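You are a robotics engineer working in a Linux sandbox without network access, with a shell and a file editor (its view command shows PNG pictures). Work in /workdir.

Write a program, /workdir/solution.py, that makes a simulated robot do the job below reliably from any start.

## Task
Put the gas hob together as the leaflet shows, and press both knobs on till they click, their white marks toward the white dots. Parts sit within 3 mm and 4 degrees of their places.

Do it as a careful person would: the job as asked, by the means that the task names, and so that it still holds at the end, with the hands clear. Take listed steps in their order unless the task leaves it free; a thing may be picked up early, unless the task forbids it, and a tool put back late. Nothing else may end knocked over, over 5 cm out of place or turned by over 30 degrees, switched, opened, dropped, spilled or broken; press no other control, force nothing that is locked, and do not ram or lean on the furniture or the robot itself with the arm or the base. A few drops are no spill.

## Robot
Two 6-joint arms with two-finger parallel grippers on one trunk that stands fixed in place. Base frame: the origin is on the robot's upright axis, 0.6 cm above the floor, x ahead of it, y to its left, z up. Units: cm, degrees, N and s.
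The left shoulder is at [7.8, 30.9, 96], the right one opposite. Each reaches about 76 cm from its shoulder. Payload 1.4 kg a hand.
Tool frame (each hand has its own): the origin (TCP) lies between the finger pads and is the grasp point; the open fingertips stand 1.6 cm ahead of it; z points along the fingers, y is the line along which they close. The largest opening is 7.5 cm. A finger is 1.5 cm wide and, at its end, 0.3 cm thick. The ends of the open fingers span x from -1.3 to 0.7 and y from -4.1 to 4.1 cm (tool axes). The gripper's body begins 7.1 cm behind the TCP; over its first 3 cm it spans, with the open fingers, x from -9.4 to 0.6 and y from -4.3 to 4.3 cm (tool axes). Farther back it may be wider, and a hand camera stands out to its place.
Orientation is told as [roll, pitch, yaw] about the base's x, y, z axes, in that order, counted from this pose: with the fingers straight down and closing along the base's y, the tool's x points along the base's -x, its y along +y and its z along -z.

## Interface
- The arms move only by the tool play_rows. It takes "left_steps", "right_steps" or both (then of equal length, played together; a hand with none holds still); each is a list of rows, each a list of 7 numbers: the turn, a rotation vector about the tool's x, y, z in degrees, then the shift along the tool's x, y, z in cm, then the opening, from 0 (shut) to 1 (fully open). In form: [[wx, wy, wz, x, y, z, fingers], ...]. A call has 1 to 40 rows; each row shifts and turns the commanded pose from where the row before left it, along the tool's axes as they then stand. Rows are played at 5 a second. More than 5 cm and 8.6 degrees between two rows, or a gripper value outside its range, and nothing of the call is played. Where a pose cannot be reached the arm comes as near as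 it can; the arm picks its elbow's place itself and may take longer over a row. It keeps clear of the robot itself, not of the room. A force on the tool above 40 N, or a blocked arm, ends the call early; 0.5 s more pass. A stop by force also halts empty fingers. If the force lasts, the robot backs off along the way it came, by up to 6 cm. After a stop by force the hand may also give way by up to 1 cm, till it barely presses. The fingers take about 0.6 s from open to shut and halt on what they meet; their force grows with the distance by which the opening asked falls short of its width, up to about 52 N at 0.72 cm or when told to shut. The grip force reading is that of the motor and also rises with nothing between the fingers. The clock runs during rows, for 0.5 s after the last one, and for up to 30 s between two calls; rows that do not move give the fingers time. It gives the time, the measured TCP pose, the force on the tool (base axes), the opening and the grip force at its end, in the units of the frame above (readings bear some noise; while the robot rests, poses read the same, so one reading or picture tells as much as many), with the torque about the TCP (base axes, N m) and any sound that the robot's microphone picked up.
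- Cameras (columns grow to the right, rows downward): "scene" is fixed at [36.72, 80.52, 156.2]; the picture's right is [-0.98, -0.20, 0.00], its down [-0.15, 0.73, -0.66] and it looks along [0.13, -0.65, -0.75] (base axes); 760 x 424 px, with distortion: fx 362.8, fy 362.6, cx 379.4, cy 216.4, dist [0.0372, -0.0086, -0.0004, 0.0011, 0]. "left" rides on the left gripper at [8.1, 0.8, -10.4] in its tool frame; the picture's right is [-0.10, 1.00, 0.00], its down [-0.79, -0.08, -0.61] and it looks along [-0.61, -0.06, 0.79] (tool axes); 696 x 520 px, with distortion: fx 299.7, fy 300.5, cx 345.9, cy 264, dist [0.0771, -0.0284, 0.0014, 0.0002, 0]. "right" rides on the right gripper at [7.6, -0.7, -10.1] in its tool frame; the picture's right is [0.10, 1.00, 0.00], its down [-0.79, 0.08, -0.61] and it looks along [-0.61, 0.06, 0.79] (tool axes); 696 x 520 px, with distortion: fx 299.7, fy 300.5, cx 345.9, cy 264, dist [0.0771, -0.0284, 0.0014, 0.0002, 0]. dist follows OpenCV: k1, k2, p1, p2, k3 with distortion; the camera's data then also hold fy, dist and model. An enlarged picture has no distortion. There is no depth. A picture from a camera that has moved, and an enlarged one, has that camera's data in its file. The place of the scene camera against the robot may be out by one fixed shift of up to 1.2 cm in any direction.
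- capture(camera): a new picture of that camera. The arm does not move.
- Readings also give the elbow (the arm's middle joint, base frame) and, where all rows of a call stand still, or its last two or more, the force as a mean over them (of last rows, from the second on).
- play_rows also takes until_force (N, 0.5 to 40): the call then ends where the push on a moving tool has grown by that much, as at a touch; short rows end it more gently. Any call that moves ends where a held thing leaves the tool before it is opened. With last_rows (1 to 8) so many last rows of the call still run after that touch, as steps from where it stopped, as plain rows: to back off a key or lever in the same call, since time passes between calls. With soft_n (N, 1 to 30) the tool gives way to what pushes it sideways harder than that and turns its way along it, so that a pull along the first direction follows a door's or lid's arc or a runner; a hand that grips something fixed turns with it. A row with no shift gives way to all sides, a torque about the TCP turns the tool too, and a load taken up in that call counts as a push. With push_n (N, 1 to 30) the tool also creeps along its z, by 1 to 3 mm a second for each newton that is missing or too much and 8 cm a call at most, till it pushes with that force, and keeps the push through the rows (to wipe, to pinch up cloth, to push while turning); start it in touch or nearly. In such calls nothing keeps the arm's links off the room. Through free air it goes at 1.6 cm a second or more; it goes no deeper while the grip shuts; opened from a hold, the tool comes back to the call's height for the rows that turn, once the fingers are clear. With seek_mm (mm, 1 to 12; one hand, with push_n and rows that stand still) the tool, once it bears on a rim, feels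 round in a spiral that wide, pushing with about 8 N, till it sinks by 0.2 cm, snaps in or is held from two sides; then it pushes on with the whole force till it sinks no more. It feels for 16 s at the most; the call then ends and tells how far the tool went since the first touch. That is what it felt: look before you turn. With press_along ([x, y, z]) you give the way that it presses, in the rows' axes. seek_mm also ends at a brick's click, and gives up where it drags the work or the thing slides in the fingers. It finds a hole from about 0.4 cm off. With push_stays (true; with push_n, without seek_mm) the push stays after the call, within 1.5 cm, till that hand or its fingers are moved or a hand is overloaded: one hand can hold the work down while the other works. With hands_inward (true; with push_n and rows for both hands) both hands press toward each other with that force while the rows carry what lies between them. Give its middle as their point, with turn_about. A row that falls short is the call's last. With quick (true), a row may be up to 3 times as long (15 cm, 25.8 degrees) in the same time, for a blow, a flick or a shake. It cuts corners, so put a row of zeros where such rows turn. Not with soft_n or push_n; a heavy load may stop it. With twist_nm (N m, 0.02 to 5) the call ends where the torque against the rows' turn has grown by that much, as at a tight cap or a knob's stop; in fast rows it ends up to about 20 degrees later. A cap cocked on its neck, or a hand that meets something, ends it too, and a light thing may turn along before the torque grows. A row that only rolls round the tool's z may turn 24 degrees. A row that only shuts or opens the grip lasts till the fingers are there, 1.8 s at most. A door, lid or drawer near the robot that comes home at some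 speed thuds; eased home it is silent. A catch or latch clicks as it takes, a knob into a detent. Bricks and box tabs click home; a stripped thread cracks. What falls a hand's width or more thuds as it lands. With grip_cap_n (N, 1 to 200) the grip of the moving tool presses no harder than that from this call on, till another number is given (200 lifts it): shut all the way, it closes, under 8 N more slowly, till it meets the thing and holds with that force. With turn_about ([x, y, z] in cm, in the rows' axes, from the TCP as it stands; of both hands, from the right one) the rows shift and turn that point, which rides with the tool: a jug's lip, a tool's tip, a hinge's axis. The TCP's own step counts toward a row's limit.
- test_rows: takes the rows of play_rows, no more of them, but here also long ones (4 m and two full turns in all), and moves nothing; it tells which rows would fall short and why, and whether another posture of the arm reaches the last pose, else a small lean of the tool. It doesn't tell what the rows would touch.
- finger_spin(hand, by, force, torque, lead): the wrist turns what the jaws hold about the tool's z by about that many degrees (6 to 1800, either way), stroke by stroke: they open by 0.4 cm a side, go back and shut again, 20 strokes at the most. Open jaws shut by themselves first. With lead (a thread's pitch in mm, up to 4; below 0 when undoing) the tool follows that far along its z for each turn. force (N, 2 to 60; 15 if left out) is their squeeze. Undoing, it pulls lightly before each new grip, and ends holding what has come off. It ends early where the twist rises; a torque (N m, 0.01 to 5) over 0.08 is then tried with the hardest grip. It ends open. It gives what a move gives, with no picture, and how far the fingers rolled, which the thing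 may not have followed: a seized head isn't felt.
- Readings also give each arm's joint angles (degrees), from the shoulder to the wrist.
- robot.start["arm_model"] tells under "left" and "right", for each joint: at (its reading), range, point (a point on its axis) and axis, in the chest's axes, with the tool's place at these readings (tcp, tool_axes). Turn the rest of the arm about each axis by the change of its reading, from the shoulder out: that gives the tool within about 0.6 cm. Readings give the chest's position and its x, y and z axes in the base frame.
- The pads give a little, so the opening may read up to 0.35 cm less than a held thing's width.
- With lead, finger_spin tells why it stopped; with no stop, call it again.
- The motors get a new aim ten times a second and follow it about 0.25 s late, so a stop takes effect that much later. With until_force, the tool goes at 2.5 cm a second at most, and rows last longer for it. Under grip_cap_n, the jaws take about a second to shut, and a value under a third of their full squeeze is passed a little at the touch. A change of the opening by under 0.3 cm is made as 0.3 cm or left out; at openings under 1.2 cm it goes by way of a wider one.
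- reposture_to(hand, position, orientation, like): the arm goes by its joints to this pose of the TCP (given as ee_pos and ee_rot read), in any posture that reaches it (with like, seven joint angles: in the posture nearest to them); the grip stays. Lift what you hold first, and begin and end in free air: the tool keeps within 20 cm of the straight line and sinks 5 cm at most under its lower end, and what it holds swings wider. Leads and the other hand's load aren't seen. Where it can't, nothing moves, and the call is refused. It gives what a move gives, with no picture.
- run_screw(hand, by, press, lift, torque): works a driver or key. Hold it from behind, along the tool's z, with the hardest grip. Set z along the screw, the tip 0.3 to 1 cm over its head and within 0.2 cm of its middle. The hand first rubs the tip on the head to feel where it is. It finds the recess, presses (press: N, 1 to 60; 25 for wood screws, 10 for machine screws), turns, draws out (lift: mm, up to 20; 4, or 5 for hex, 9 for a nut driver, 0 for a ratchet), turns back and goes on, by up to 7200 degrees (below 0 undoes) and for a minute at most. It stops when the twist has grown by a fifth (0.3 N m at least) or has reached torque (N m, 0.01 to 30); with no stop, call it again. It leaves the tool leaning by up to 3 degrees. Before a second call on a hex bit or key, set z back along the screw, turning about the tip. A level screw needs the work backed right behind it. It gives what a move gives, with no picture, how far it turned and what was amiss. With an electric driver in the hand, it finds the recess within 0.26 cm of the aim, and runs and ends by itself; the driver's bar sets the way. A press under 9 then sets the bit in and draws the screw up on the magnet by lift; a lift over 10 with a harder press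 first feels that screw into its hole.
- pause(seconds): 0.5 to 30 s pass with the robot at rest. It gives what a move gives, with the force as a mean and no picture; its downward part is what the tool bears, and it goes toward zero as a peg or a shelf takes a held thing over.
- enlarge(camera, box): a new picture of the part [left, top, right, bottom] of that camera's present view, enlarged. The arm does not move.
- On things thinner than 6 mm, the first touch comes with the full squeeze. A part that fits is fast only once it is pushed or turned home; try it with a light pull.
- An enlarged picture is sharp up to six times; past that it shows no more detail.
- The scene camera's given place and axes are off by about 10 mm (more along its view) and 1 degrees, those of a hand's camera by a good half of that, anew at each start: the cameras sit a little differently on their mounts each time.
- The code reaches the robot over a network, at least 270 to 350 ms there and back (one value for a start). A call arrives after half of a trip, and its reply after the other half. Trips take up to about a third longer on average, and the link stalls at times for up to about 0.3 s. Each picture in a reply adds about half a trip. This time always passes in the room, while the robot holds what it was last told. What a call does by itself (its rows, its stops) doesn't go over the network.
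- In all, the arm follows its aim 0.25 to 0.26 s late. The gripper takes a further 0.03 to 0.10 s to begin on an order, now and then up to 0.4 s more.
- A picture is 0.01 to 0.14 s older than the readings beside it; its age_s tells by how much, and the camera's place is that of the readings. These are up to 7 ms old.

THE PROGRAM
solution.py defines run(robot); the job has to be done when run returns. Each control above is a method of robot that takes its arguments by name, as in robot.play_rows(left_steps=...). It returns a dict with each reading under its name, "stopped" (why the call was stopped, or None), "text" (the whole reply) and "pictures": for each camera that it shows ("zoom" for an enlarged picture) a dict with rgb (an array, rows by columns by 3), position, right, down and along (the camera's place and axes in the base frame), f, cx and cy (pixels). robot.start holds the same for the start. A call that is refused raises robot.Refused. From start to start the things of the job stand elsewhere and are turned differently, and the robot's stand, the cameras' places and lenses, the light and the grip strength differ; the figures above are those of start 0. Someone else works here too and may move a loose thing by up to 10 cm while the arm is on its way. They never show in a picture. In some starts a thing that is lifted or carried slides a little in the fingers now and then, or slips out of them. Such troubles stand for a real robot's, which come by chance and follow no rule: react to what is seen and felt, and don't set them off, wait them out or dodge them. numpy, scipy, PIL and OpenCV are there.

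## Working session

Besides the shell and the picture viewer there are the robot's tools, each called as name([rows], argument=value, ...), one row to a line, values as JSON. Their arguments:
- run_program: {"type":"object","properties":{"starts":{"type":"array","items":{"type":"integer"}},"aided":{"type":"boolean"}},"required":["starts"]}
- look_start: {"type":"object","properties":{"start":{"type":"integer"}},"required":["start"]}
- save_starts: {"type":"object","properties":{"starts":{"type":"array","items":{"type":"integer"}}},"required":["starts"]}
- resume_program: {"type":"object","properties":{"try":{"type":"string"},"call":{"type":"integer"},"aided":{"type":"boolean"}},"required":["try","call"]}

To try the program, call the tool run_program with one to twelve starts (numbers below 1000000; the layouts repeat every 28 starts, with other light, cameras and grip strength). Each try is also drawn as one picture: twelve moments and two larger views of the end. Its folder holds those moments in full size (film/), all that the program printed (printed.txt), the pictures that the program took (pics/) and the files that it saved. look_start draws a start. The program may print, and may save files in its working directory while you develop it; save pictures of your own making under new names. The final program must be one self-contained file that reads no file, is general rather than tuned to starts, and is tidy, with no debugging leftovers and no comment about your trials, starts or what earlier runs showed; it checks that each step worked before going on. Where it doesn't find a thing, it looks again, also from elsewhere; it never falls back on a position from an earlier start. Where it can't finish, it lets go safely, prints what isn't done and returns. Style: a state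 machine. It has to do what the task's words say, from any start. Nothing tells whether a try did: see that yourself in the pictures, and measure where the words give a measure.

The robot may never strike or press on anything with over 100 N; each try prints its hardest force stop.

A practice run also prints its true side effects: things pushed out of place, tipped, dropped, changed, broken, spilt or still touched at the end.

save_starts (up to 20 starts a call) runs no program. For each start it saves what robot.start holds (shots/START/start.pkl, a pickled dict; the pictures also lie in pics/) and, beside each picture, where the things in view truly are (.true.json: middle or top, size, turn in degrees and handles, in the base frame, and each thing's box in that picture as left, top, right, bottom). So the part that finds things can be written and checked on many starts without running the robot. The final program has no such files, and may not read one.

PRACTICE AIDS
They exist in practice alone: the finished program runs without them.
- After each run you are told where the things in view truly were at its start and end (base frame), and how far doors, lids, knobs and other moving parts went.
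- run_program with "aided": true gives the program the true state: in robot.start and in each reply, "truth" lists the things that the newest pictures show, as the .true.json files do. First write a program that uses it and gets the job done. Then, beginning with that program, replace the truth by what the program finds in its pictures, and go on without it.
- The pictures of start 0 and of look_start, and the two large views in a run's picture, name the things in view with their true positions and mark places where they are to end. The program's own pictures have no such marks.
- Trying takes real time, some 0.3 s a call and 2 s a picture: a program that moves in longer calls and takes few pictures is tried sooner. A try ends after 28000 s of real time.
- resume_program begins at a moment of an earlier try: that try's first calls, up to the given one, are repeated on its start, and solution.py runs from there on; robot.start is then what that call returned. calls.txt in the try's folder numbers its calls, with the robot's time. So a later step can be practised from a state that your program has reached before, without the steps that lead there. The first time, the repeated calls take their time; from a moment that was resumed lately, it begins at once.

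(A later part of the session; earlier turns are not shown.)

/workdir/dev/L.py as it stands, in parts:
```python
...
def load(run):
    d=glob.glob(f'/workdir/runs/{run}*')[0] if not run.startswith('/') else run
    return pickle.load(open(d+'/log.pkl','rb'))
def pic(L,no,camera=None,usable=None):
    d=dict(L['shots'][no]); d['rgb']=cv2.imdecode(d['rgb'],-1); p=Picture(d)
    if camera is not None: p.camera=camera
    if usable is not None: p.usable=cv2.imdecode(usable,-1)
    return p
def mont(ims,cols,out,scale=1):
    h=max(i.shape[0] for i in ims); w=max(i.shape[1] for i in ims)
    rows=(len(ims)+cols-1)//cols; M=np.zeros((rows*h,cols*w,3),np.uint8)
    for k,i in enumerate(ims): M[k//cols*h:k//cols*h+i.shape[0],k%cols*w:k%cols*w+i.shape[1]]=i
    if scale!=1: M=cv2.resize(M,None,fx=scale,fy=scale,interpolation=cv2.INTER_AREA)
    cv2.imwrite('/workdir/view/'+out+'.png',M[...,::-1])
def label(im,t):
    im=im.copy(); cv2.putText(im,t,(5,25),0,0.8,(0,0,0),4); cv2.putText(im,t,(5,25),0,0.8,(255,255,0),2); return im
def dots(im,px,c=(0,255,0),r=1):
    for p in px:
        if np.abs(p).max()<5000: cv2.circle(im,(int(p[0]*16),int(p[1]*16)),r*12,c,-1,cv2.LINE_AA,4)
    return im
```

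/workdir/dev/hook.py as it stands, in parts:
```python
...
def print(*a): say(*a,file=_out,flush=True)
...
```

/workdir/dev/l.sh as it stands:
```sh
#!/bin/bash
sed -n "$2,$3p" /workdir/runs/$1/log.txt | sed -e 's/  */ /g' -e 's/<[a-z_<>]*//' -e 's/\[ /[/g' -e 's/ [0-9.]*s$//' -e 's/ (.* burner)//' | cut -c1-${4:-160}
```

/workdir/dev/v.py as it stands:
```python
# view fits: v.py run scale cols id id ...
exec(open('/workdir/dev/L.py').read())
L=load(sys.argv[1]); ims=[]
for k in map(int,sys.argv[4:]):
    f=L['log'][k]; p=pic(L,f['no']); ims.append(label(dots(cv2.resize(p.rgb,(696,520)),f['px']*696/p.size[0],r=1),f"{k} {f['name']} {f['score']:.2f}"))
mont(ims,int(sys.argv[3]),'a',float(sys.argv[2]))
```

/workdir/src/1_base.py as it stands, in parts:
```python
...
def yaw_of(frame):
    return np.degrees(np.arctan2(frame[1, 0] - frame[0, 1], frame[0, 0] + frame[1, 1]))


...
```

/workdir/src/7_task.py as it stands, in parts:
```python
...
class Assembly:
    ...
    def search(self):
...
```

```bash
cd /workdir && dev/l.sh 023_start120 222 310 150 | grep -v "_seek"; grep -n "left the tool" runs/023_start120/log.txt | cut -c1-400
```

```text
 fit#210 p23 drip plate thorough_fit sc 0.66 n 450 d [-0.18 0.5 -0. -0.54 -0. -0.03]
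 fit#211 p23 small burner base thorough_fit sc 0.66 n 261 d [0.39 -0.25 0. -0.33 0.05 -0.14]
 fit#212 p23 small flame ring thorough_fit sc 0.77 n 418 d [0.16 0.11 -0. -0.55 -0.05 0.17]
 fit#213 p24 drip plate thorough_fit sc 0.77 n 449 d [0.11 0.17 -0. -0.07 0.01 0.09]
 fit#214 p23 tray thorough_fit sc 0.88 n 177 d [-0.21 0.05 -0. -0.41 0.06 -0. ]
== plan right drip plate t133.6 real178
 grasp right 7.2 [22. -22. -60.] 16.2 False part [70.84 -24.48 74.78] 0.1
== pick right drip plate t133.6 real180
 fit#215 p25 hob sight sc 0.00 n 0 d [0. 0. -0. 0. 0. 0.]
 fit#216 p25 hob sight sc 0.00 n 0 d [0. 0. -0. 0. 0. 0.]
 fit#217 p25 tray thorough_fit sc 0.91 n 154 d [0.07 0.32 0.01 -0.04 -0.02 -0.08]
 fit#218 p25 drip plate thorough_fit sc 0.73 n 450 d [-0.05 0.2 -0. -0.06 -0.05 -0.18]
 keys {'right_mean force', 'left_mean force'}
 open 1.2 -> 1.21
 fit#219 p26 drip plate thorough_fit sc 0.78 n 449 d [0.04 0.01 -0. -0.01 0.07 -0.01]
 nudge 1 [-0.08 -0.35 -0.04 0.32 -0.06 -0.1 ] -> [0.02 0.44 0.03 0. -0.02 -0.24] 0.5 F[1.6 0.5 0. ] t150.5
 fit#220 p27 drip plate thorough_fit sc 0.78 n 448 d [-0.08 -0.06 0. 0.04 -0.1 0. ]
 nudge 8 [-0.09 -0.11 -0.18 0.21 -0.14 -0.08] -> [0.07 -0.04 0.57 0.17 0.03 -0.1 ] 1.2 F[0.5 -0.5 -0.1] t165.8
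 fit#221 p28 drip plate thorough_fit sc 0.74 n 440 d [0.04 0.04 -0. 0.03 0.09 -0. ]
 nudge 8 [0.11 -0.01 0.57 0.2 0.12 -0.1 ] -> [0.99 0.2 1.08 0.13 -0.01 -0.09] 1.3 F[-1.1 -0.2 -0.5] t178.6
 shut {'grip_cap_n': 200} 0.16 57.1
 fit#222 p29 drip plate thorough_fit sc 0.61 n 436 d [-0.82 2.23 4.38 -0.52 0.55 0. ]
 fit#223 p29 drip plate refit_held sc 0.67 n 430 d [-0.79 2.31 7.13 -0.35 0.27 0.02]
 fit#224 p29 drip plate refit_held sc 0.25 n 443 d [-2.1 0.52 0.34 -0.27 -0.07 0.09]
 fit#225 p29 drip plate refit_held sc 0.24 n 434 d [-0.93 -4.02 -5.15 0.16 -0.27 0.22]
 fit#226 p29 drip plate refit_held sc 0.23 n 444 d [2.04 0.12 -1.06 -0.1 -0.16 -0.1 ]
 fit#227 p29 drip plate refit_held sc 0.25 n 347 d [7.79 -0.36 -2.23 0.16 -0.36 0.73]
 fit#228 p29 drip plate refit_held sc 0.18 n 444 d [2.89 1.57 -3.55 -0.09 -0.26 -0.05]
 fit#229 p29 drip plate refit_held sc 0.29 n 193 d [3.01 -3.87 -2.25 0.12 -0.2 0.45]
 fit#230 p29 drip plate refit_held sc 0.26 n 432 d [0.89 2.3 1.11 -0.08 -0.02 0.3 ]
 fit#231 p29 drip plate refit_held sc 0.24 n 445 d [-3.98 2.35 2.46 -0.07 0.18 -0.12]
 fit#232 p29 drip plate refit_held sc 0.26 n 420 d [-0.02 0.24 -0.71 0.14 0.01 0.09]
 fit#233 p29 drip plate refit_held sc 0.20 n 445 d [-1.58 4.19 -2.17 -0.08 -0.12 -0.13]
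 fit#234 p29 drip plate refit_held sc 0.21 n 406 d [-0.62 -1.8 -1.09 0.08 -0.05 0.16]
 fit#235 p29 drip plate refit_held sc 0.14 n 446 d [3.24 2.1 -0.39 -0.13 -0.14 -0.07]
 fit#236 p29 drip plate refit_held sc 0.29 n 197 d [-2.78 0.9 2.17 0.06 -0.1 0.27]
 fit#237 p29 drip plate refit_held sc 0.25 n 430 d [0.71 9.06 -1.51 0.18 -0.16 0.12]
 fit#238 p29 drip plate refit_held sc 0.22 n 436 d [-2.79 4.48 2.12 -0.16 0.03 -0.48]
 fit#239 p29 drip plate refit_held sc 0.26 n 424 d [-8.69 5.21 -0.32 0.02 -0.07 0.1 ]
 fit#240 p29 drip plate refit_held sc 0.15 n 444 d [-4.05 3.88 -2.13 -0.11 -0.06 -0.12]
 fit#241 p29 drip plate refit_held sc 0.20 n 407 d [-9.01 4.15 0.25 0.04 -0.08 -0.04]
 fit#242 p29 drip plate refit_held sc 0.14 n 447 d [0.97 7.43 -2.68 -0.01 -0.14 -0.19]
 fit#243 p29 drip plate refit_held sc 0.08 n 369 d [-2.3 -2.21 -1.45 0.01 0.05 -0.07]
== carry right drip plate t182.8 real228
 keys {'stopped in row 19 (right hand)'}
CARRY: the right arm stopped: stopped in row 19 (right hand): the held thing left the tool; the commanded pose is now the measured one
== recover right drip plate t192.5 real236
 open 1.2 -> 1.2
 open 7.5 -> 7.5
 call 79
== choose right drip plate t198.9 real239
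== locate right drip plate t198.9 real239
 fit#244 p30 hob sight sc 0.66 n 375 d [-0.09 -0.05 -0.07 -0.15 -0.01 -0.13]
 fit#245 p30 hob sight sc 0.66 n 375 d [-0.14 -0.06 -0.14 -0.17 -0. -0.11]
 fit#246 p30 tray thorough_fit sc 0.97 n 99 d [0.11 -0.08 -0.04 0.11 -0.37 0.01]
 fit#247 p30 drip plate thorough_fit sc 0.13 n 450 d [-0.06 0.72 -0. 0.52 0.13 0.15]
 fit#248 p30 drip plate thorough_fit sc 0.14 n 449 d [-0.05 0.33 -0. 0.13 0.09 -0.06]
 fit#249 p30 drip plate thorough_fit sc 0.16 n 450 d [-1.45 1.95 0. 1.19 0.86 0.81]
 fit#250 p30 drip plate thorough_fit sc 0.14 n 449 d [-0.05 0.33 -0. 0.13 0.09 -0.06]
 fit#251 p30 small flame ring thorough_fit sc 0.24 n 259 d [-0.03 -0.04 0. 0.31 -0.02 0.4 ]
 fit#252 p30 small flame ring thorough_fit sc 0.25 n 259 d [-0. 0.02 0. -0.02 0.05 0.07]
 fit#253 p30 small flame ring thorough_fit sc 0.41 n 247 d [-0. 1.21 0. 2.22 -1.8 1.5 ]
 fit#254 p30 small flame ring thorough_fit sc 0.25 n 259 d [-0. 0.02 0. -0.02 0.05 0.07]
 fit#260 p31 hob sight sc 0.71 n 429 d [0.11 0.34 0.08 -0.04 0.09 -0.12]
 fit#261 p31 tray thorough_fit sc 0.87 n 124 d [0.13 -0.25 0.34 0.02 0.16 0.13]
 fit#262 p31 drip plate thorough_fit sc 0.13 n 449 d [0.16 0.28 -0. -0.56 0.25 -0.2 ]
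 fit#263 p31 drip plate thorough_fit sc 0.14 n 450 d [-0.34 -0.12 0. -0.03 0.28 -0.08]
 fit#264 p31 drip plate thorough_fit sc 0.16 n 450 d [-1.51 0.78 0. -0.13 1.18 -0.58]
 fit#265 p31 drip plate thorough_fit sc 0.14 n 450 d [-0.34 -0.12 0. -0.03 0.28 -0.08]
 fit#266 p31 small burner base thorough_fit sc 0.63 n 219 d [-0.07 -0.15 -0. 0.15 0.52 0.61]
 fit#270 p32 hob sight sc 0.74 n 448 d [-0. 0.06 -0.09 -0.03 -0.18 0.01]
 fit#271 p32 tray thorough_fit sc 0.93 n 158 d [0.58 -0.1 0.29 0.16 -0.08 -0.29]
 fit#272 p32 drip plate thorough_fit sc 0.14 n 449 d [0.08 -0.06 -0. -0.13 0.07 -0.03]
 fit#273 p32 drip plate thorough_fit sc 0.14 n 449 d [0.03 0.05 -0. -0.03 0.02 0.02]
 fit#274 p32 drip plate thorough_fit sc 0.24 n 450 d [-0.24 1.35 -0. 0.77 -0.56 1.21]
 fit#275 p32 drip plate thorough_fit sc 0.14 n 449 d [0.03 0.05 -0. -0.03 0.02 0.02]
 fit#276 p32 small burner base thorough_fit sc 0.62 n 180 d [0.01 -0.22 -0. -0.03 -0.22 0.03]
 fit#277 p32 small flame ring thorough_fit sc 0.29 n 221 d [-0.05 -0.19 0. 0.08 -0.38 0.34]
 fit#278 p32 small flame ring thorough_fit sc 0.29 n 222 d [-0.06 -0.12 0. -0.06 -0. 0.07]
 fit#279 p32 small flame ring thorough_fit sc 0.29 n 222 d [-0.05 -0.34 0. -0.02 -0.37 0.46]
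 fit#280 p32 small flame ring thorough_fit sc 0.29 n 222 d [-0.06 -0.12 0. -0.06 -0. 0.07]
267:CARRY: the right arm stopped: stopped in row 19 (right hand): the held thing left the tool; the commanded pose is now the measured one
```

View /workdir/runs/023_start120/film.png

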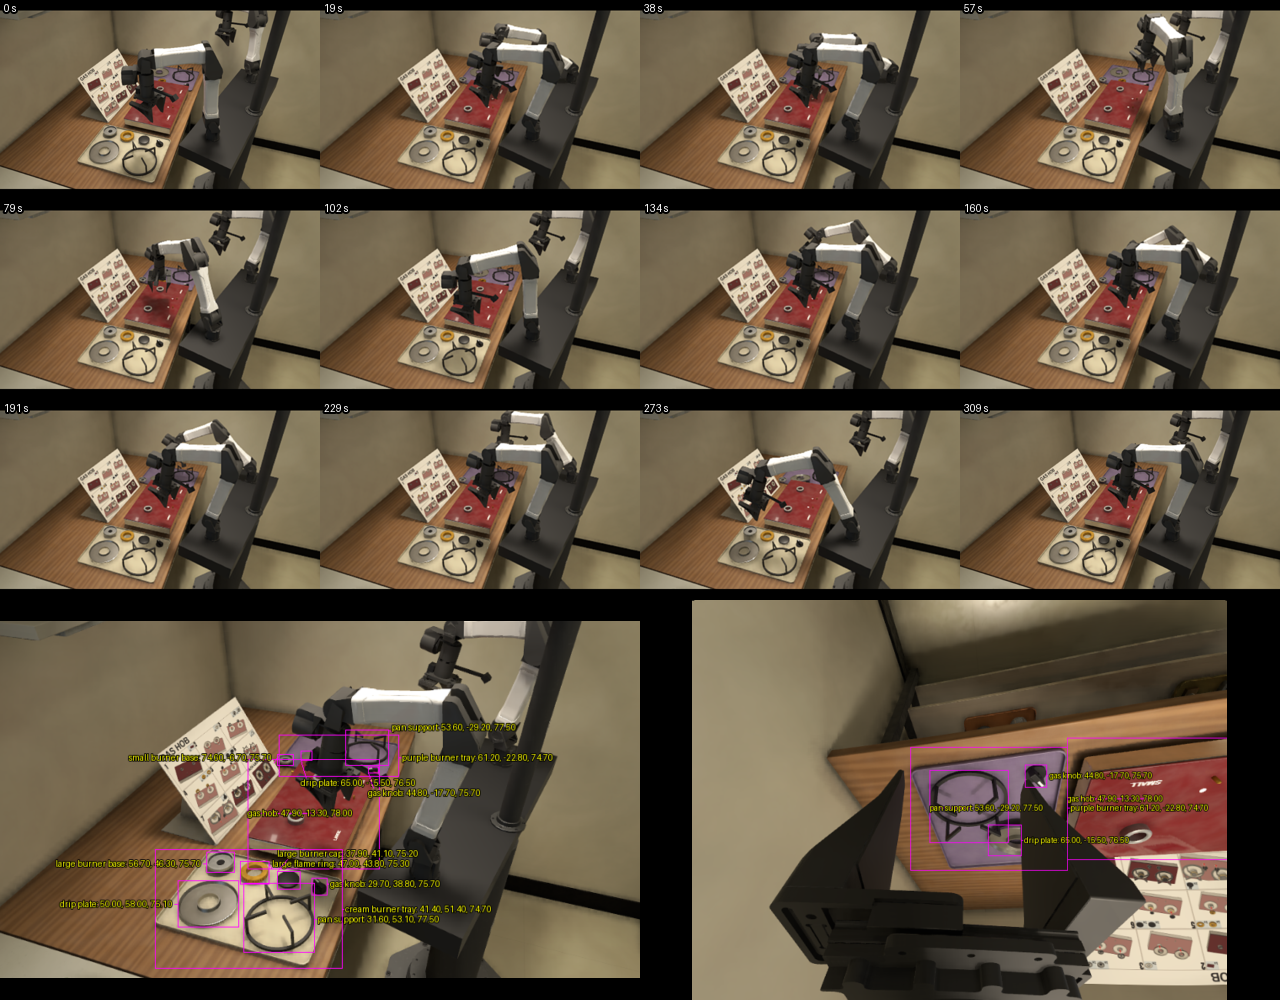

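```bash
cd /workdir && dev/l.sh 023_start120 284 300 150 | grep "_seek"; python3 dev/v.py 023_start120 0.6 3 247 262 272; dev/l.sh 023_start133 575 735 130 | grep -v "hob sight\|tray\|knob\|support\| open " | awk '!/refit_held sc 0.[0-4]/ && !/_seek sc 0.[0-3]/'
```

```text
 fit#255 p30 drip plate _seek sc 0.37 n 450 d [0.49 0.66 -0. -0.46 -0.07 -0.45]
 fit#256 p30 drip plate _seek sc 0.21 n 449 d [0.1 -0.38 0. -0.01 -0.07 -0.03]
 fit#257 p30 small flame ring _seek sc 0.42 n 240 d [0.01 -0.24 0. 0. 0.21 0.17]
 fit#258 p30 small flame ring _seek sc 0.17 n 204 d [0.02 -0.13 0. -0.01 -0.11 0.1 ]
 fit#259 p30 small flame ring _seek sc 0.16 n 311 d [0.04 0.03 -0. 0.2 -0.2 0.21]
 fit#267 p31 drip plate _seek sc 0.18 n 450 d [0.04 -0.17 0. 0.31 0.06 0.21]
 fit#268 p31 small flame ring _seek sc 0.35 n 204 d [0.01 -0.06 -0. -0.2 -0.17 -0.08]
 fit#269 p31 small flame ring _seek sc 0.29 n 130 d [-0.03 -0.04 0. 0.03 0.1 0.11]
 fit#380 p125 small burner cap thorough_fit sc 0.67 n 195 d [0.1 0.11 0. 0.04 -0.1 -0.04]
 nudge 0 [0.07 -0.47 0.04 0.02 -0.06 -0.06] -> [0.07 -0.47 0.04 0.02 -0.06 -0.06] 0.8 F[0.6 0.4 -0.2] t846.8
 fit#381 p126 small burner cap thorough_fit sc 0.59 n 195 d [0.26 -0.38 -0. 0.02 -0.03 0.02]
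 fit#382 p126 small burner cap thorough_fit sc 0.59 n 195 d [0.04 -0.07 -0. 0.01 0. -0. ]
 fit#383 p126 small burner cap thorough_fit sc 0.59 n 195 d [0.3 -0.45 -0. 0.03 -0.02 0.01]
 fit#384 p126 small burner cap thorough_fit sc 0.59 n 195 d [0.04 -0.07 -0. 0.01 0. -0. ]
 nudge 0 [0.33 -0.84 0.04 0.04 -0.1 -0.04] -> [0.33 -0.84 0.04 0.04 -0.1 -0.04] 0.8 F[0.6 0.4 -0.2] t846.8
 shut {'grip_cap_n': 7} 4.2 7.0
 shut {'grip_cap_n': 200} 4.12 52.6
 fit#385 p127 small burner cap thorough_fit sc 0.61 n 142 d [-0.19 0.15 -0.03 -0.07 0.1 0. ]
 fit#386 p127 small burner cap refit_held sc 0.61 n 142 d [-0.19 0.14 -0.01 -0.07 0.1 0. ]
 fit#388 p127 small burner cap refit_held sc 0.60 n 141 d [5.26 -9.24 -0.1 -0.1 0.08 0.03]
== carry right small burner cap t855.3 real958
 keys {'stopped in row 6 (right hand)'}
CARRY: the right arm stopped: stopped in row 6 (right hand): the held thing left the tool; the commanded pose is now the measured 
== recover right small burner cap t860.1 real961
 call 431
== choose right small burner cap t866.7 real964
== locate right small burner cap t866.7 real964
 fit#395 p128 small burner cap thorough_fit sc 0.09 n 90 d [0.04 -0. 0. 0.04 -0.48 -0.12]
 fit#396 p128 small burner cap thorough_fit sc 0.09 n 91 d [0.01 -0. 0. -0. -0.02 -0. ]
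 fit#397 p128 small burner cap thorough_fit sc 0.11 n 92 d [0.15 -0.05 0. -0.2 -0.59 -0.01]
 fit#398 p128 small burner cap thorough_fit sc 0.09 n 91 d [0.01 -0. 0. -0. -0.02 -0. ]
 fit#399 p128 small burner cap _seek sc 0.72 n 73 d [-0.02 0.14 -0. 0.13 -0.12 -0.08]
 fit#405 p129 small burner cap thorough_fit sc 0.09 n 90 d [-0.01 0. -0. -0.03 -0.36 -0.27]
 fit#406 p129 small burner cap thorough_fit sc 0.11 n 90 d [-0.04 0.01 -0. 0.06 -0.05 -0.05]
 fit#407 p129 small burner cap thorough_fit sc 0.21 n 87 d [-0.11 -0.05 -0. -0.22 0.8 0.73]
 fit#408 p129 small burner cap thorough_fit sc 0.11 n 90 d [-0.04 0.01 -0. 0.06 -0.05 -0.05]
 fit#409 p129 small burner cap _seek sc 0.74 n 84 d [-0.08 0.07 -0. -0.02 -0.08 -0.13]
 fit#415 p130 small burner cap thorough_fit sc 0.09 n 89 d [-0. 0. 0. -0. -0.09 0.02]
 fit#416 p130 small burner cap thorough_fit sc 0.09 n 88 d [-0.01 0. -0. 0.02 -0.03 0.03]
 fit#417 p130 small burner cap thorough_fit sc 0.30 n 91 d [0.07 -0.15 -0. -1.11 -1.23 -0.13]
 fit#418 p130 small burner cap thorough_fit sc 0.09 n 88 d [-0.01 0. -0. 0.02 -0.03 0.03]
 fit#419 p130 small burner cap _seek sc 0.73 n 65 d [0.05 0.1 -0. -0.01 0.05 -0.1 ]
 fit#422 p131 small burner cap thorough_fit sc 0.62 n 191 d [1.26 0.81 -0. 0.08 -0.01 -0.06]
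== plan right small burner cap t883.4 real980
 grasp right 0 [0. -22. -75.] 11.2 False part [52.84 -20.85 75. ] 1.6
== pick right small burner cap t883.4 real983
 fit#429 p132 small burner cap thorough_fit sc 0.67 n 107 d [-0.06 0.03 0. -0.19 0.12 -0.1 ]
 fit#430 p133 small burner cap thorough_fit sc 0.58 n 194 d [-0.96 -0.38 0. 0.11 -0.23 -0.22]
 fit#431 p133 small burner cap thorough_fit sc 0.64 n 194 d [-0.52 -0.3 0. 0.04 -0.08 -0.09]
 nudge 0 [0.04 0. 0.12 0.07 -0.09 -0.33] -> [0.04 0. 0.12 0.07 -0.09 -0.33] 0.8 F[0.3 0. 0. ] t898.3
 fit#432 p134 small burner cap thorough_fit sc 0.60 n 194 d [-0.08 -0.14 0. 0.09 -0.08 0.06]
 fit#433 p134 small burner cap thorough_fit sc 0.60 n 194 d [-0.03 -0.02 0. 0. -0.01 -0. ]
 fit#434 p134 small burner cap thorough_fit sc 0.60 n 194 d [-0.11 -0.16 0. 0.09 -0.08 0.05]
 fit#435 p134 small burner cap thorough_fit sc 0.60 n 194 d [-0.03 -0.02 0. 0. -0.01 -0. ]
 nudge 8 [-0.05 0.04 -0.16 0.06 0. -0.33] -> [-1.73 -0.31 0.23 0.01 0.02 -0.1 ] 1.2 F[2.3 0.2 3.5] t913.9
 fit#436 p135 small burner cap thorough_fit sc 0.60 n 194 d [-0.07 0.01 0. -0. 0.04 0.04]
 fit#437 p135 small burner cap thorough_fit sc 0.60 n 194 d [0.02 0.01 -0. -0. 0. 0. ]
 fit#438 p135 small burner cap thorough_fit sc 0.60 n 194 d [-0.04 0.03 -0. -0. 0.05 0.05]
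 fit#439 p135 small burner cap thorough_fit sc 0.60 n 194 d [0.02 0.01 -0. -0. 0. 0. ]
 nudge 4 [-1.8 -0.3 0.23 0.01 0.06 -0.05] -> [-1.41 -0.17 0.27 0.01 0.05 -0.06] 0.9 F[1.9 0.5 1.2] t921.0
 shut {'grip_cap_n': 7} 4.18 4.6
 shut {'grip_cap_n': 200} 4.08 54.4
 fit#440 p136 small burner cap thorough_fit sc 0.53 n 146 d [-0.89 -0.53 0.1 -0.08 0.24 0.11]
 fit#441 p136 small burner cap thorough_fit sc 0.54 n 145 d [0.19 0.03 0.02 -0.01 0.02 0.02]
 fit#442 p136 small burner cap thorough_fit sc 0.54 n 145 d [-0.71 -0.5 0.1 -0.09 0.26 0.13]
 fit#443 p136 small burner cap thorough_fit sc 0.54 n 145 d [0.19 0.03 0.02 -0.01 0.02 0.02]
 fit#444 p136 small burner cap refit_held sc 0.54 n 145 d [-0.75 -0.5 0.03 -0.08 0.26 0.13]
 fit#445 p136 small burner cap refit_held sc 0.53 n 146 d [9.71 2.25 -0.07 -0.08 0.24 0.11]
== carry right small burner cap t928.7 real1034
CARRY: the small burner cap cannot be put down as it is held
== recover right small burner cap t928.7 real1034
== set_down right small burner cap t928.7 real1034
 push 4 [-0.12 0.68 0.06 -0.38 -0.02 -0.32] [1.5 -0.4 3.3]
 call 468
== choose right small burner cap t944.9 real1050
== locate right small burner cap t944.9 real1050
 fit#453 p137 small burner cap thorough_fit sc 0.77 n 86 d [-0.05 0.18 0. 0.3 0.1 0.12]
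 fit#454 p137 small burner cap _seek sc 0.73 n 85 d [-0.09 0.37 -0. 0.25 0.08 -0.17]
 fit#458 p138 small burner cap thorough_fit sc 0.70 n 92 d [-0.13 0.07 0. -0.14 0.15 -0.09]
 fit#459 p138 small burner cap _seek sc 0.67 n 84 d [0.23 -0.1 -0. -0.02 -0.12 0.05]
 fit#464 p139 small burner cap thorough_fit sc 0.76 n 86 d [0.07 0.09 -0. 0.03 -0.34 0.14]
 fit#465 p140 small burner cap thorough_fit sc 0.65 n 195 d [-0.39 -1.4 0. 0.06 0.01 -0.03]
== plan right small burner cap t963.5 real1071
 grasp right 0 [-0. -22. 90.] 13.4 False part [52.6 -21.13 74.92] 0.7
== pick right small burner cap t963.5 real1073
 fit#470 p142 small burner cap thorough_fit sc 0.76 n 84 d [0.19 0.34 -0. -0.01 0.31 -0.4 ]
 nudge 1 [0.01 0.03 -0.03 0.18 -0.1 -0.2 ] -> [0.25 0.7 -0.09 -0.09 -0.1 -0.16] 0.9 F[1. 1.1 0.4] t983.8
 fit#471 p143 small burner cap thorough_fit sc 0.75 n 47 d [0.24 -0.01 0. 0.02 -0.01 0.04]
 nudge 1 [0.24 -0.3 0.05 0.33 -0.02 -0.16] -> [0.22 0.32 -0.02 0.03 -0.11 -0.02] 0.8 F[1.8 -0.7 0.6] t988.6
 fit#472 p144 small burner cap thorough_fit sc 0.54 n 33 d [0.03 -0.01 0. -0.01 -0.01 -0.01]
 fit#473 p144 small burner cap thorough_fit sc 0.54 n 33 d [0.01 -0. 0. -0. 0. -0. ]
 fit#474 p144 small burner cap thorough_fit sc 0.54 n 33 d [0.09 -0.02 0. -0.01 0.01 -0.02]
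 fit#475 p144 small burner cap thorough_fit sc 0.54 n 33 d [0.01 -0. 0. -0. 0. -0. ]
 nudge 0 [0.25 0.31 -0.02 0.02 -0.12 -0.03] -> [0.25 0.31 -0.02 0.02 -0.12 -0.03] 0.9 F[1.8 -0.7 0.6] t988.6
 shut {'grip_cap_n': 7} 4.2 6.4
 shut {'grip_cap_n': 200} 4.12 55.4
 fit#476 p145 small burner cap thorough_fit sc 0.65 n 45 d [0.22 0.18 -0.05 -0.04 0.01 0.01]
== carry right small burner cap t996.9 real1100
CARRY: the small burner cap cannot be put down as it is held
== recover right small burner cap t996.9 real1100
== set_down right small burner cap t996.9 real1100
 push 4 [-0.23 0.8 -0.01 -0.41 -0.13 -0.36] [1.3 -0.4 4.5]
 call 495
== choose right small burner cap t1011.9 real1114
== locate right small burner cap t1011.9 real1114
 fit#480 p146 small burner cap thorough_fit sc 0.77 n 81 d [-0.01 -0.09 0. 0.11 -0.25 0.23]
 fit#481 p146 small burner cap _seek sc 0.78 n 76 d [-0.04 0.26 -0. 0.19 -0.07 -0.16]
 fit#486 p147 small burner cap thorough_fit sc 0.74 n 72 d [-0.03 -0. 0. -0.17 0.06 0.02]
 fit#487 p147 small burner cap _seek sc 0.74 n 67 d [0.06 -0.03 -0. 0.02 -0.08 -0.09]
```

View /workdir/view/a.png

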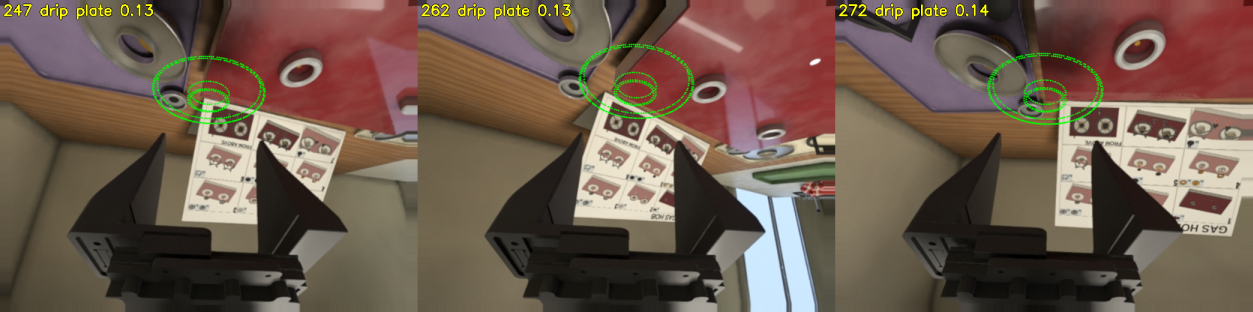

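```bash
cd /workdir && python3 dev/v.py 023_start133 0.6 3 399 422 440 453 472 480; python3 - <<'E'
exec(open('dev/L.py').read())
import re
for r in ('120','126','128','133'):
    L=load('023_start'+r); T=open(f'runs/023_start{r}/log.txt').read().split('\n')
    i=[k for k,l in enumerate(T) if 'left the tool' in l][0]
    name=' '.join(T[i+1].split('(')[0].split()[3:]); print(r,name,T[i][30:60])
    b=[int(re.search(r'fit#(\d+)',l)[1]) for l in T[:i] if 'fit#' in l][-1]
    print('  lifted',L['log'][b]['guess'][:3,3])
    a=[k for k in range(b+1,len(L['log'])) if L['log'][k]['name']==name]
    print('  at stop',L['log'][a[0]]['guess'][:3,3])
    g=[k for k in a if L['log'][k]['score']>0.55][:1]
    for k in g: print('  found',k,L['log'][k]['pose'][:3,3])
E
```

```text
120 drip plate stopped in row 19 (right hand)
  lifted [ 70.45 -23.7   78.07]
  at stop [59.34 -5.91 83.8 ]
  found 367 [49.39 57.87 75.12]
126 pan support topped in row 9 (left hand): t
  lifted [40.6  37.52 75.82]
  at stop [40.95 37.46 85.59]
  found 425 [39.18 35.77 74.16]
128 large flame ring topped in row 11 (left hand): 
  lifted [55.37 23.59 75.43]
  at stop [55.37 22.13 83.42]
  found 362 [56.39 27.45 73.95]
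133 small burner cap stopped in row 6 (right hand):
  lifted [ 48.97 -17.61  77.13]
  at stop [ 49.77 -17.15  83.49]
  found 399 [ 52.66 -20.77  75.09]
```

View /workdir/view/a.png

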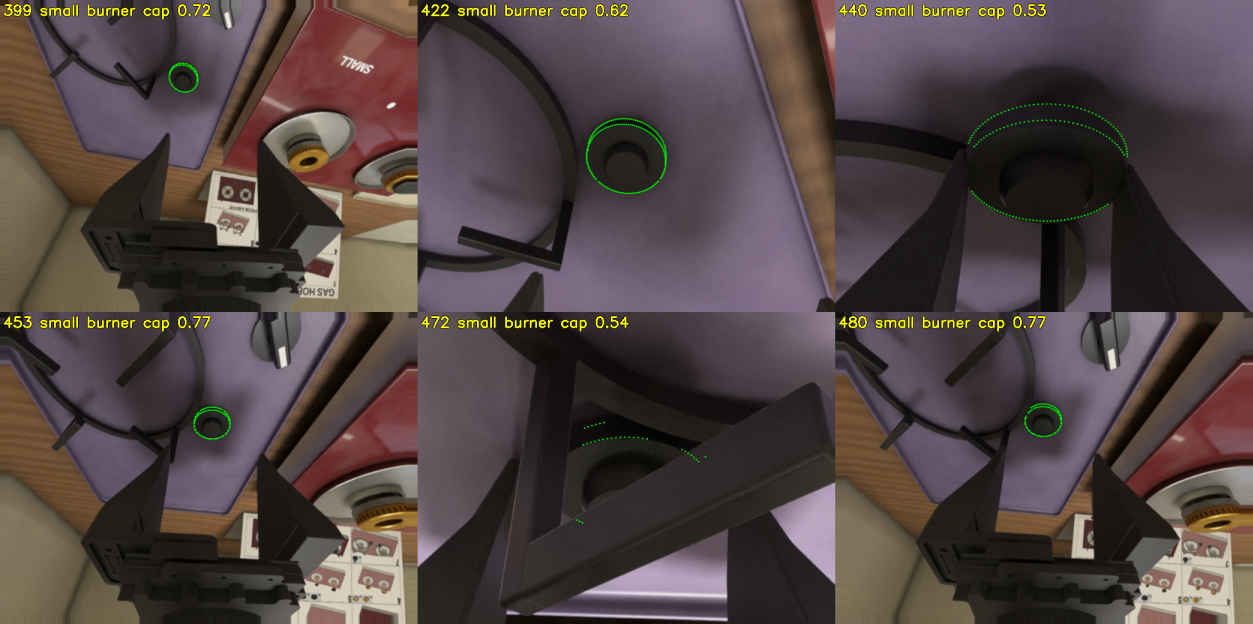

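```bash
cd /workdir && dev/l.sh 023_start113 404 426 130 | awk '!/refit_held sc 0.[0-3]/'; echo; dev/l.sh 023_start113 688 722 130 | grep -v "tray\|hob s"; echo; dev/l.sh 023_start123 696 711 130| grep -v "tray\|hob s"; python3 - <<'E'
import pickle
s=pickle.load(open('shots/0/start.pkl','rb')); print(s['arm_model']['left']['range'],s['arm_model']['left']['point'])
E
```

```text
 fit#296 p77 hob sight sc 0.90 n 166 d [0.12 -0.07 -0.03 0.05 -0.12 0.05]
 fit#297 p77 small flame ring thorough_fit sc 0.75 n 328 d [0.01 0.19 0. -0.05 -0.06 0.01]
 open 7.4 -> 7.38
 fit#298 p78 small flame ring thorough_fit sc 0.82 n 450 d [-0.15 -0.16 0. 0. 0.01 0.02]
 nudge 2 [0.06 -0.25 0.14 0.21 0.06 -0.03] -> [0.03 -0. 0.09 0.11 0.05 -0.05] 0.8 F[-0.7 -0.3 -0.1] t450.7
 fit#299 p79 small flame ring thorough_fit sc 0.83 n 450 d [0.01 0.01 -0. -0.03 0.18 -0.04]
 nudge 1 [-0.01 -0.3 0.01 0.13 -0.15 -0.11] -> [0.51 0.23 0.04 -0.13 -0.05 0.02] 0.9 F[-1.4 -0.7 -0.4] t455.3
 fit#300 p80 small flame ring thorough_fit sc 0.80 n 447 d [-0.08 0.01 0. 0.02 -0.14 0. ]
 nudge 1 [0.43 0.24 0.04 -0.11 -0.18 0.02] -> [0.12 -0.33 0.17 0.1 -0.05 0.02] 0.9 F[0.1 0. -1.1] t457.5
 shut {'grip_cap_n': 7} 6.12 10.5
 shut {'grip_cap_n': 200} 5.92 51.5
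 fit#301 p81 small flame ring thorough_fit sc 0.25 n 427 d [-1.41 2.6 -0.05 -0.08 -0.23 -0.11]
 fit#302 p81 small flame ring thorough_fit sc 0.25 n 429 d [-0.38 0.01 0.05 0. -0.01 -0. ]
 fit#303 p81 small flame ring thorough_fit sc 0.31 n 429 d [-3.73 -5.02 0.26 0.45 -0.02 0.14]
 fit#304 p81 small flame ring thorough_fit sc 0.25 n 429 d [-0.38 0.01 0.05 0. -0.01 -0. ]
PICK: the small flame ring is not seen in the fingers

 grasp left 0 [0. -15. -180.] 28.7 True part [23.7 34.37 74.8 ] 0.2
== pick left knob t929.2 real1117
 fit#435 p162 knob thorough_fit sc 0.65 n 217 d [-0.08 -0.03 1.04 0.03 -0.02 -0.06]
 open 2.8 -> 2.82
 fit#436 p163 knob thorough_fit sc 0.68 n 413 d [0.22 -0.21 -1.27 0.03 0.01 0.03]
 nudge 3 [0.42 -1.07 -0. 0.52 0.23 -0.12] -> [0.03 0. -0.09 0. 0.09 -0.11] 0.6 F[-0.1 0.1 -1.1] t953.5
 fit#437 p164 knob thorough_fit sc 0.68 n 414 d [-0.1 0.06 0.22 -0.07 0.03 0.01]
 keys {'left hand out of reach, approached as far as the arm can'}
PICK: the left arm stopped: out of reach
== recover left knob t956.5 real1136
 open 7.5 -> 7.48
 call 494
== choose left knob t961.8 real1139
== locate left knob t961.8 real1139
 fit#440 p165 knob thorough_fit sc 0.66 n 189 d [-0. -0.13 4.81 -0.09 -0.05 0.2 ]
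 fit#441 p166 knob thorough_fit sc 0.65 n 405 d [1.74 1.39 -4.29 0.08 0.05 -0.15]
== plan left knob t969.4 real1148
 grasp left 0 [0. -8. 0.] 11.2 False part [23.68 34.38 74.84] 2.0
== pick left knob t969.4 real1149
 fit#445 p167 knob thorough_fit sc 0.76 n 212 d [-0.14 -0.53 0.1 0.06 -0.15 -0.04]
 open 2.8 -> 2.82
 fit#446 p168 knob thorough_fit sc 0.71 n 411 d [-0.45 -0.46 -0.16 0.03 0.04 0.02]
 nudge 2 [0.28 -1.11 -0.1 0.38 -0.02 0. ] -> [0.14 -0.42 -0. 0.06 -0.09 0.06] 0.7 F[-0.2 -2. -0.2] t988.3
 fit#447 p169 knob thorough_fit sc 0.75 n 408 d [-0.54 -0.04 0.02 -0.06 0.04 -0.06]
 nudge 2 [-0.06 -1.1 0.08 0.42 -0.06 0.01] -> [-0.81 -0.25 -0.17 -0.03 -0.07 0.06] 0.7 F[-0.7 -0.3 1.3] t995.0
 fit#448 p170 knob thorough_fit sc 0.68 n 398 d [-0.03 -0.04 -0.33 0.01 -0.05 -0.01]
 nudge 0 [-0.84 -0.29 -0.5 -0.02 -0.12 0.05] -> [-0.84 -0.29 -0.5 -0.02 -0.12 0.05] 0.9 F[-0.7 -0.3 1.3] t995.0

 fit#428 p169 knob thorough_fit sc 0.62 n 410 d [0.89 -0.34 0.39 -0. 0.03 -0.02]
== plan right knob t989.3 real1181
 grasp right 0 [0. -15. -180.] 2.1 True part [35.19 -20.99 75.52] 0.3
== pick right knob t989.3 real1182
 fit#432 p170 knob thorough_fit sc 0.66 n 213 d [0.03 0.22 1.44 0.03 -0.15 -0.04]
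 open 2.8 -> 2.75
 fit#433 p171 knob thorough_fit sc 0.66 n 413 d [-0.26 0.07 -1.21 -0. 0.02 0.04]
 nudge 2 [0.17 -0.54 -0.08 0.4 0.08 0.08] -> [0.03 0.19 -0.04 0.07 0.02 0.04] 0.5 F[0.9 0.3 0.1] t1006.1
 fit#434 p172 knob thorough_fit sc 0.63 n 414 d [0.01 0.02 0.04 -0.02 0.04 0.04]
 nudge 8 [0.37 -0.9 -0.01 0.62 0.25 -0.18] -> [0.14 -0.95 -0.09 0.6 0.24 -0.14] 4.3 F[-0.9 -1.5 7.4] t1020.8
 fit#435 p173 knob thorough_fit sc 0.66 n 402 d [0.06 0.25 0.18 0.01 -0. -0.03]
 nudge 8 [0.2 -0.7 0.09 0.61 0.23 -0.18] -> [0.18 -0.6 0.17 0.57 0.22 -0.18] 4.7 F[-1.3 -1.2 8.9] t1032.8
PICK: the fingers do not get to the knob
[[-148.0, 173.0], [-88.0, 118.0], [0.0, 0.0], [2.0, 175.0], [-88.0, 88.0], [2.0, 178.0], [-118.0, 118.0]] [[6.0, 30.0, -4.09], [7.76, 30.95, 0.0], [7.76, 30.95, 0.0], [10.37, 32.36, 26.23], [32.26, 44.18, 30.4], [35.75, 46.06, 23.01], [32.26, 44.22, 19.47]]
```

```bash
cd /workdir && cat > dev/w.py <<'E'
# w.py scale cols run:id run:id ...
exec(open('/workdir/dev/L.py').read())
ims=[]; C={}
for a in sys.argv[3:]:
    if ':' in a: r,a=a.split(':')
    L=C.get(r) or C.setdefault(r,load(r)); k=int(a); f=L['log'][k]; p=pic(L,f['no']); ims.append(label(dots(cv2.resize(p.rgb,(696,520)),f['px']*696/p.size[0],r=1),f"{k} {f['name']} {f['score']:.2f}"))
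mont(ims,int(sys.argv[2]),'a',float(sys.argv[1]))
E
dev/l.sh 023_start129 560 590 130 | grep -v "tray\|hob s"| awk '!/refit_held sc/'; dev/l.sh 023_start129 700 718 130 | grep -v "tray\|hob s" | awk '!/sc 0.[0-3]/'; python3 dev/w.py 0.6 3 023_start113:300 301 023_start123:434 435
```

```text
 fit#358 p133 pan support thorough_fit sc 0.74 n 449 d [-0.18 0.04 -0.12 -0.04 -0.07 0. ]
== carry right pan support t795.0 real949
 fit#360 p135 pan support thorough_fit sc 0.71 n 449 d [-0.11 -0.06 -0. 0. -0.01 0.01]
== seat right pan support t804.9 real963
 fit#362 p137 pan support thorough_fit sc 0.71 n 449 d [-0.04 -0.06 0. -0. -0. 0. ]
 nudge 3 [0.81 -0.64 -0.02 0.31 0.28 -0.32] -> [0.42 -0.33 -0.11 0.05 -0. 0.02] 0.7 F[2.2 0.4 -1.6] t815.9
 nudge 3 [0.42 -0.33 -0.11 0.05 -0. -0.53] -> [0.49 -0.81 0.01 0.05 0.07 -0.04] 0.9 F[0.6 0.9 -2.3] t820.5
 nudge 4 [0.49 -0.81 0.01 0.02 0.07 -0.69] -> [0.43 -0.89 -0.13 -0.09 -0.16 -0.04] 2.3 F[0.9 0.8 -0.8] t826.3
 height [0.05 0.16 0.09] open 0.56
== inspect right pan support t826.3 real1005
 open 2.2 -> 2.15
 open 7.5 -> 7.49
 fit#364 p139 pan support thorough_fit sc 0.77 n 449 d [0.62 -1.18 0.01 0.05 0.09 -0.16]
 fit#366 p141 pan support thorough_fit sc 0.76 n 449 d [0.04 0.03 -0. -0.01 -0.05 0.05]
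INSPECT: the pan support does not sit right
== recover right pan support t841.9 real1023
 open 7.5 -> 7.49
 call 443
== choose right pan support t848.3 real1026
== locate right pan support t848.3 real1026
 fit#369 p142 pan support thorough_fit sc 0.74 n 450 d [-0.04 0.04 0.04 0. 0.03 -0.08]
 fit#370 p143 pan support thorough_fit sc 0.78 n 450 d [0.02 -0.09 -0.05 -0.01 0.01 0.03]
== plan right pan support t852.5 real1032
 grasp right 4.7 [0. -15. -45.] 1.2 False part [45.36 -0.99 79.99] 0.4
== pick right pan support t852.5 real1033
 fit#433 p173 knob thorough_fit sc 0.63 n 400 d [0.21 -0.1 0.16 -0. -0.03 0.01]
 nudge 0 [0.63 0.24 -0.2 -0.01 -0.13 0. ] -> [0.63 0.24 -0.2 -0.01 -0.13 0. ] 1.0 F[1.1 0. 0.5] t1027.8
 shut {'grip_cap_n': 7} 1.32 6.5
 shut {'grip_cap_n': 200} 1.25 50.7
 fit#434 p174 knob thorough_fit sc 0.66 n 329 d [-0.78 -0.59 -1.02 0.07 0.11 0.01]
== set_down left knob t1036.2 real1265
 push 4 [-0.93 -0.32 0.1 0.11 -0.26 -0.12] [-0.2 -0.4 0.7]
 open 2.8 -> 2.84
 open 7.5 -> 7.49
 call 547
== choose left knob t1054.3 real1281
== locate left knob t1054.3 real1281
 fit#437 p175 knob thorough_fit sc 0.71 n 182 d [-0.2 0.21 -0.45 -0.02 0.03 0.14]
 fit#438 p176 knob thorough_fit sc 0.66 n 398 d [1.05 -1.17 1.01 0.07 0.03 -0.17]
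== plan left knob t1061.7 real1291
PLAN: no way to grasp the knob
```

View /workdir/view/a.png

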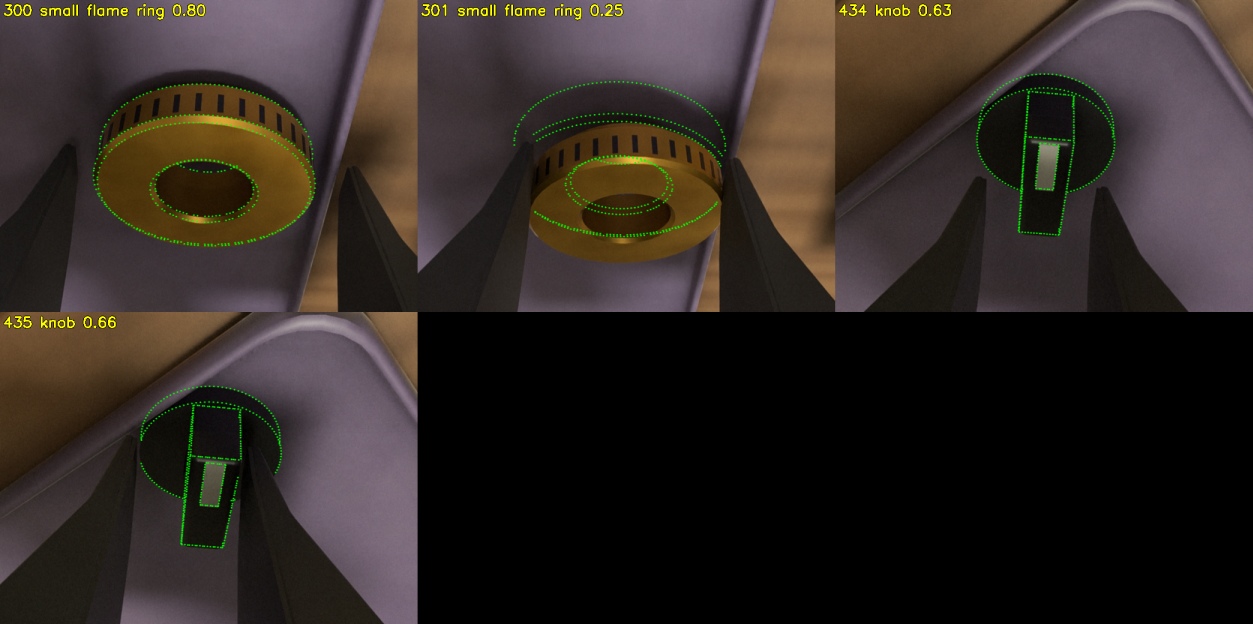

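```bash
cd /workdir && dev/l.sh 023_start113 394 404 130; grep -n "tray" runs/023_start113/log.txt | head -20 | sed -e 's/  */ /g' -e 's/<[a-z_<>]*//' | cut -c1-110; python3 - <<'E'
exec(open('dev/L.py').read())
L=load('023_start113')
for k,f in enumerate(L['log']):
    if f['name']=='tray' and f['score']>0.5 and k<310: print(k,f['pose'][:3,3].round(1),round(yaw_of(f['pose']),1),round(f['score'],2))
E
```

```text
 SEATED small burner base [0.06 0.02 -0.04] 0.2 -0.0
 call 217
== choose right small burner base t431.2 real544
== locate right small flame ring t431.2 real544
 fit#293 p75 hob sight sc 0.80 n 335 d [0.02 -0.11 0.1 -0.07 0.09 0.02]
 fit#294 p75 small flame ring thorough_fit sc 0.66 n 277 d [-0.17 0.08 -0. 0.06 0.17 -0.14]
 fit#295 p76 small flame ring thorough_fit sc 0.79 n 450 d [0.28 0.22 0. -0.01 0.01 0.06]
== plan right small flame ring t436.7 real549
 grasp right 0 [0. -15. -0.] 0.5 False part [49.53 -21.53 74.77] 0.1
== pick right small flame ring t436.7 real549
 fit#296 p77 hob sight sc 0.90 n 166 d [0.12 -0.07 -0.03 0.05 -0.12 0.05]
76: fit#67 p19 tray _seek sc 0.65 n 220 d [ 0.43 0.45 2.42 0.37 -0.21 -0.18] 0.0s
135: fit#126 p20 tray _seek sc 0.97 n 309 d [-0.04 -0.52 -0.19 0.06 0.08 -0.11] 0.1s
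136: fit#127 p20 tray _seek sc 0.56 n 266 d [ 0.19 -0.09 3.83 -0.08 0.28 0.05] 0.1s
257: fit#221 p36 tray thorough_fit sc 0.58 n 217 d [ 0.41 0.2 0.08 -0.02 0.24 0.12] 0.1s
258: fit#222 p36 tray thorough_fit sc 0.58 n 217 d [ 0.05 0.03 0.03 0.01 0.03 -0.02] 0.1s
259: fit#223 p36 tray thorough_fit sc 0.61 n 219 d [ 0.35 -0.1 -0.02 0.74 -0.03 0.51] 0.2s
260: fit#224 p36 tray thorough_fit sc 0.58 n 217 d [ 0.05 0.03 0.03 0.01 0.03 -0.02] 0.1s
261: fit#225 p36 tray thorough_fit sc 0.99 n 212 d [-0.01 0.18 -0.17 -0.02 -0.02 -0.03] 0.1s
265: fit#229 p36 tray thorough_fit sc 0.97 n 221 d [ 0.47 -0.2 0.42 -0.12 0.22 -0.02] 0.1s
271: fit#232 p38 tray thorough_fit sc 0.57 n 183 d [ 0.25 -0.62 0.18 -0.02 0.03 0.21] 0.1s
272: fit#233 p38 tray thorough_fit sc 0.57 n 182 d [ 0.01 -0.07 0.04 0.01 -0.02 0.01] 0.1s
273: fit#234 p38 tray thorough_fit sc 0.64 n 183 d [-0.47 -1.57 -1.14 0.38 -0.65 0.88] 0.1s
274: fit#235 p38 tray thorough_fit sc 0.57 n 182 d [ 0.01 -0.07 0.04 0.01 -0.02 0.01] 0.1s
275: fit#236 p38 tray thorough_fit sc 0.98 n 149 d [-0. -0.14 -0.12 0.09 -0.06 0.06] 0.0s
277: fit#238 p38 tray _seek sc 0.32 n 222 d [ 0.05 -0.36 -5.1 -0.08 -0.17 0.08] 0.0s
309: fit#250 p49 tray thorough_fit sc 0.62 n 263 d [-0.3 0.83 -0.32 0.38 0.01 0.12] 0.1s
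310: fit#251 p49 tray thorough_fit sc 0.63 n 255 d [-0.19 0.08 -0.14 -0.02 0.01 0.01] 0.1s
311: fit#252 p49 tray thorough_fit sc 0.67 n 259 d [-0.09 -1.18 -0.36 0.31 -0.79 0.9 ] 0.3s
312: fit#253 p49 tray thorough_fit sc 0.68 n 247 d [ 0. -0. -0.01 -0. -0.01 0.01] 0.1s
313: fit#254 p49 tray thorough_fit sc 0.98 n 184 d [-0.41 0.02 -0.05 -0.17 -0.01 -0.09] 0.1s
67 [68.2 54.9 74.1] 96.4 0.65
126 [36.5 47.3 74.2] 5.8 0.97
127 [36.9 43.5 74.4] 5.8 0.56
221 [68.2 55.2 74.2] 96.5 0.58
222 [68.2 55.2 74.2] 96.5 0.58
223 [69.  54.9 74.6] 96.4 0.61
224 [68.2 55.2 74.2] 96.5 0.58
225 [36.5 47.3 74.2] 5.6 0.99
229 [36.4 47.4 74.3] 6.1 0.97
232 [68.2 55.  74.3] 96.6 0.57
233 [68.2 54.9 74.3] 96.6 0.57
234 [68.6 54.3 75. ] 95.3 0.64
235 [68.2 54.9 74.3] 96.6 0.57
236 [36.5 47.4 74.4] 5.9 0.98
250 [68.6 54.9 74.2] 96.1 0.62
251 [68.6 54.9 74.2] 96.0 0.63
252 [68.6 54.1 75. ] 96.1 0.67
253 [68.5 54.1 75. ] 96.1 0.68
254 [36.3 47.4 74.3] 5.9 0.98
257 [36.3 47.4 74.4] 5.8 0.99
260 [68.7 53.9 75. ] 95.6 0.67
261 [68.7 53.8 75. ] 95.5 0.67
262 [68.6 53.6 75.1] 95.6 0.68
263 [68.7 53.8 75. ] 95.5 0.67
264 [36.4 47.4 74.4] 5.7 0.99
```

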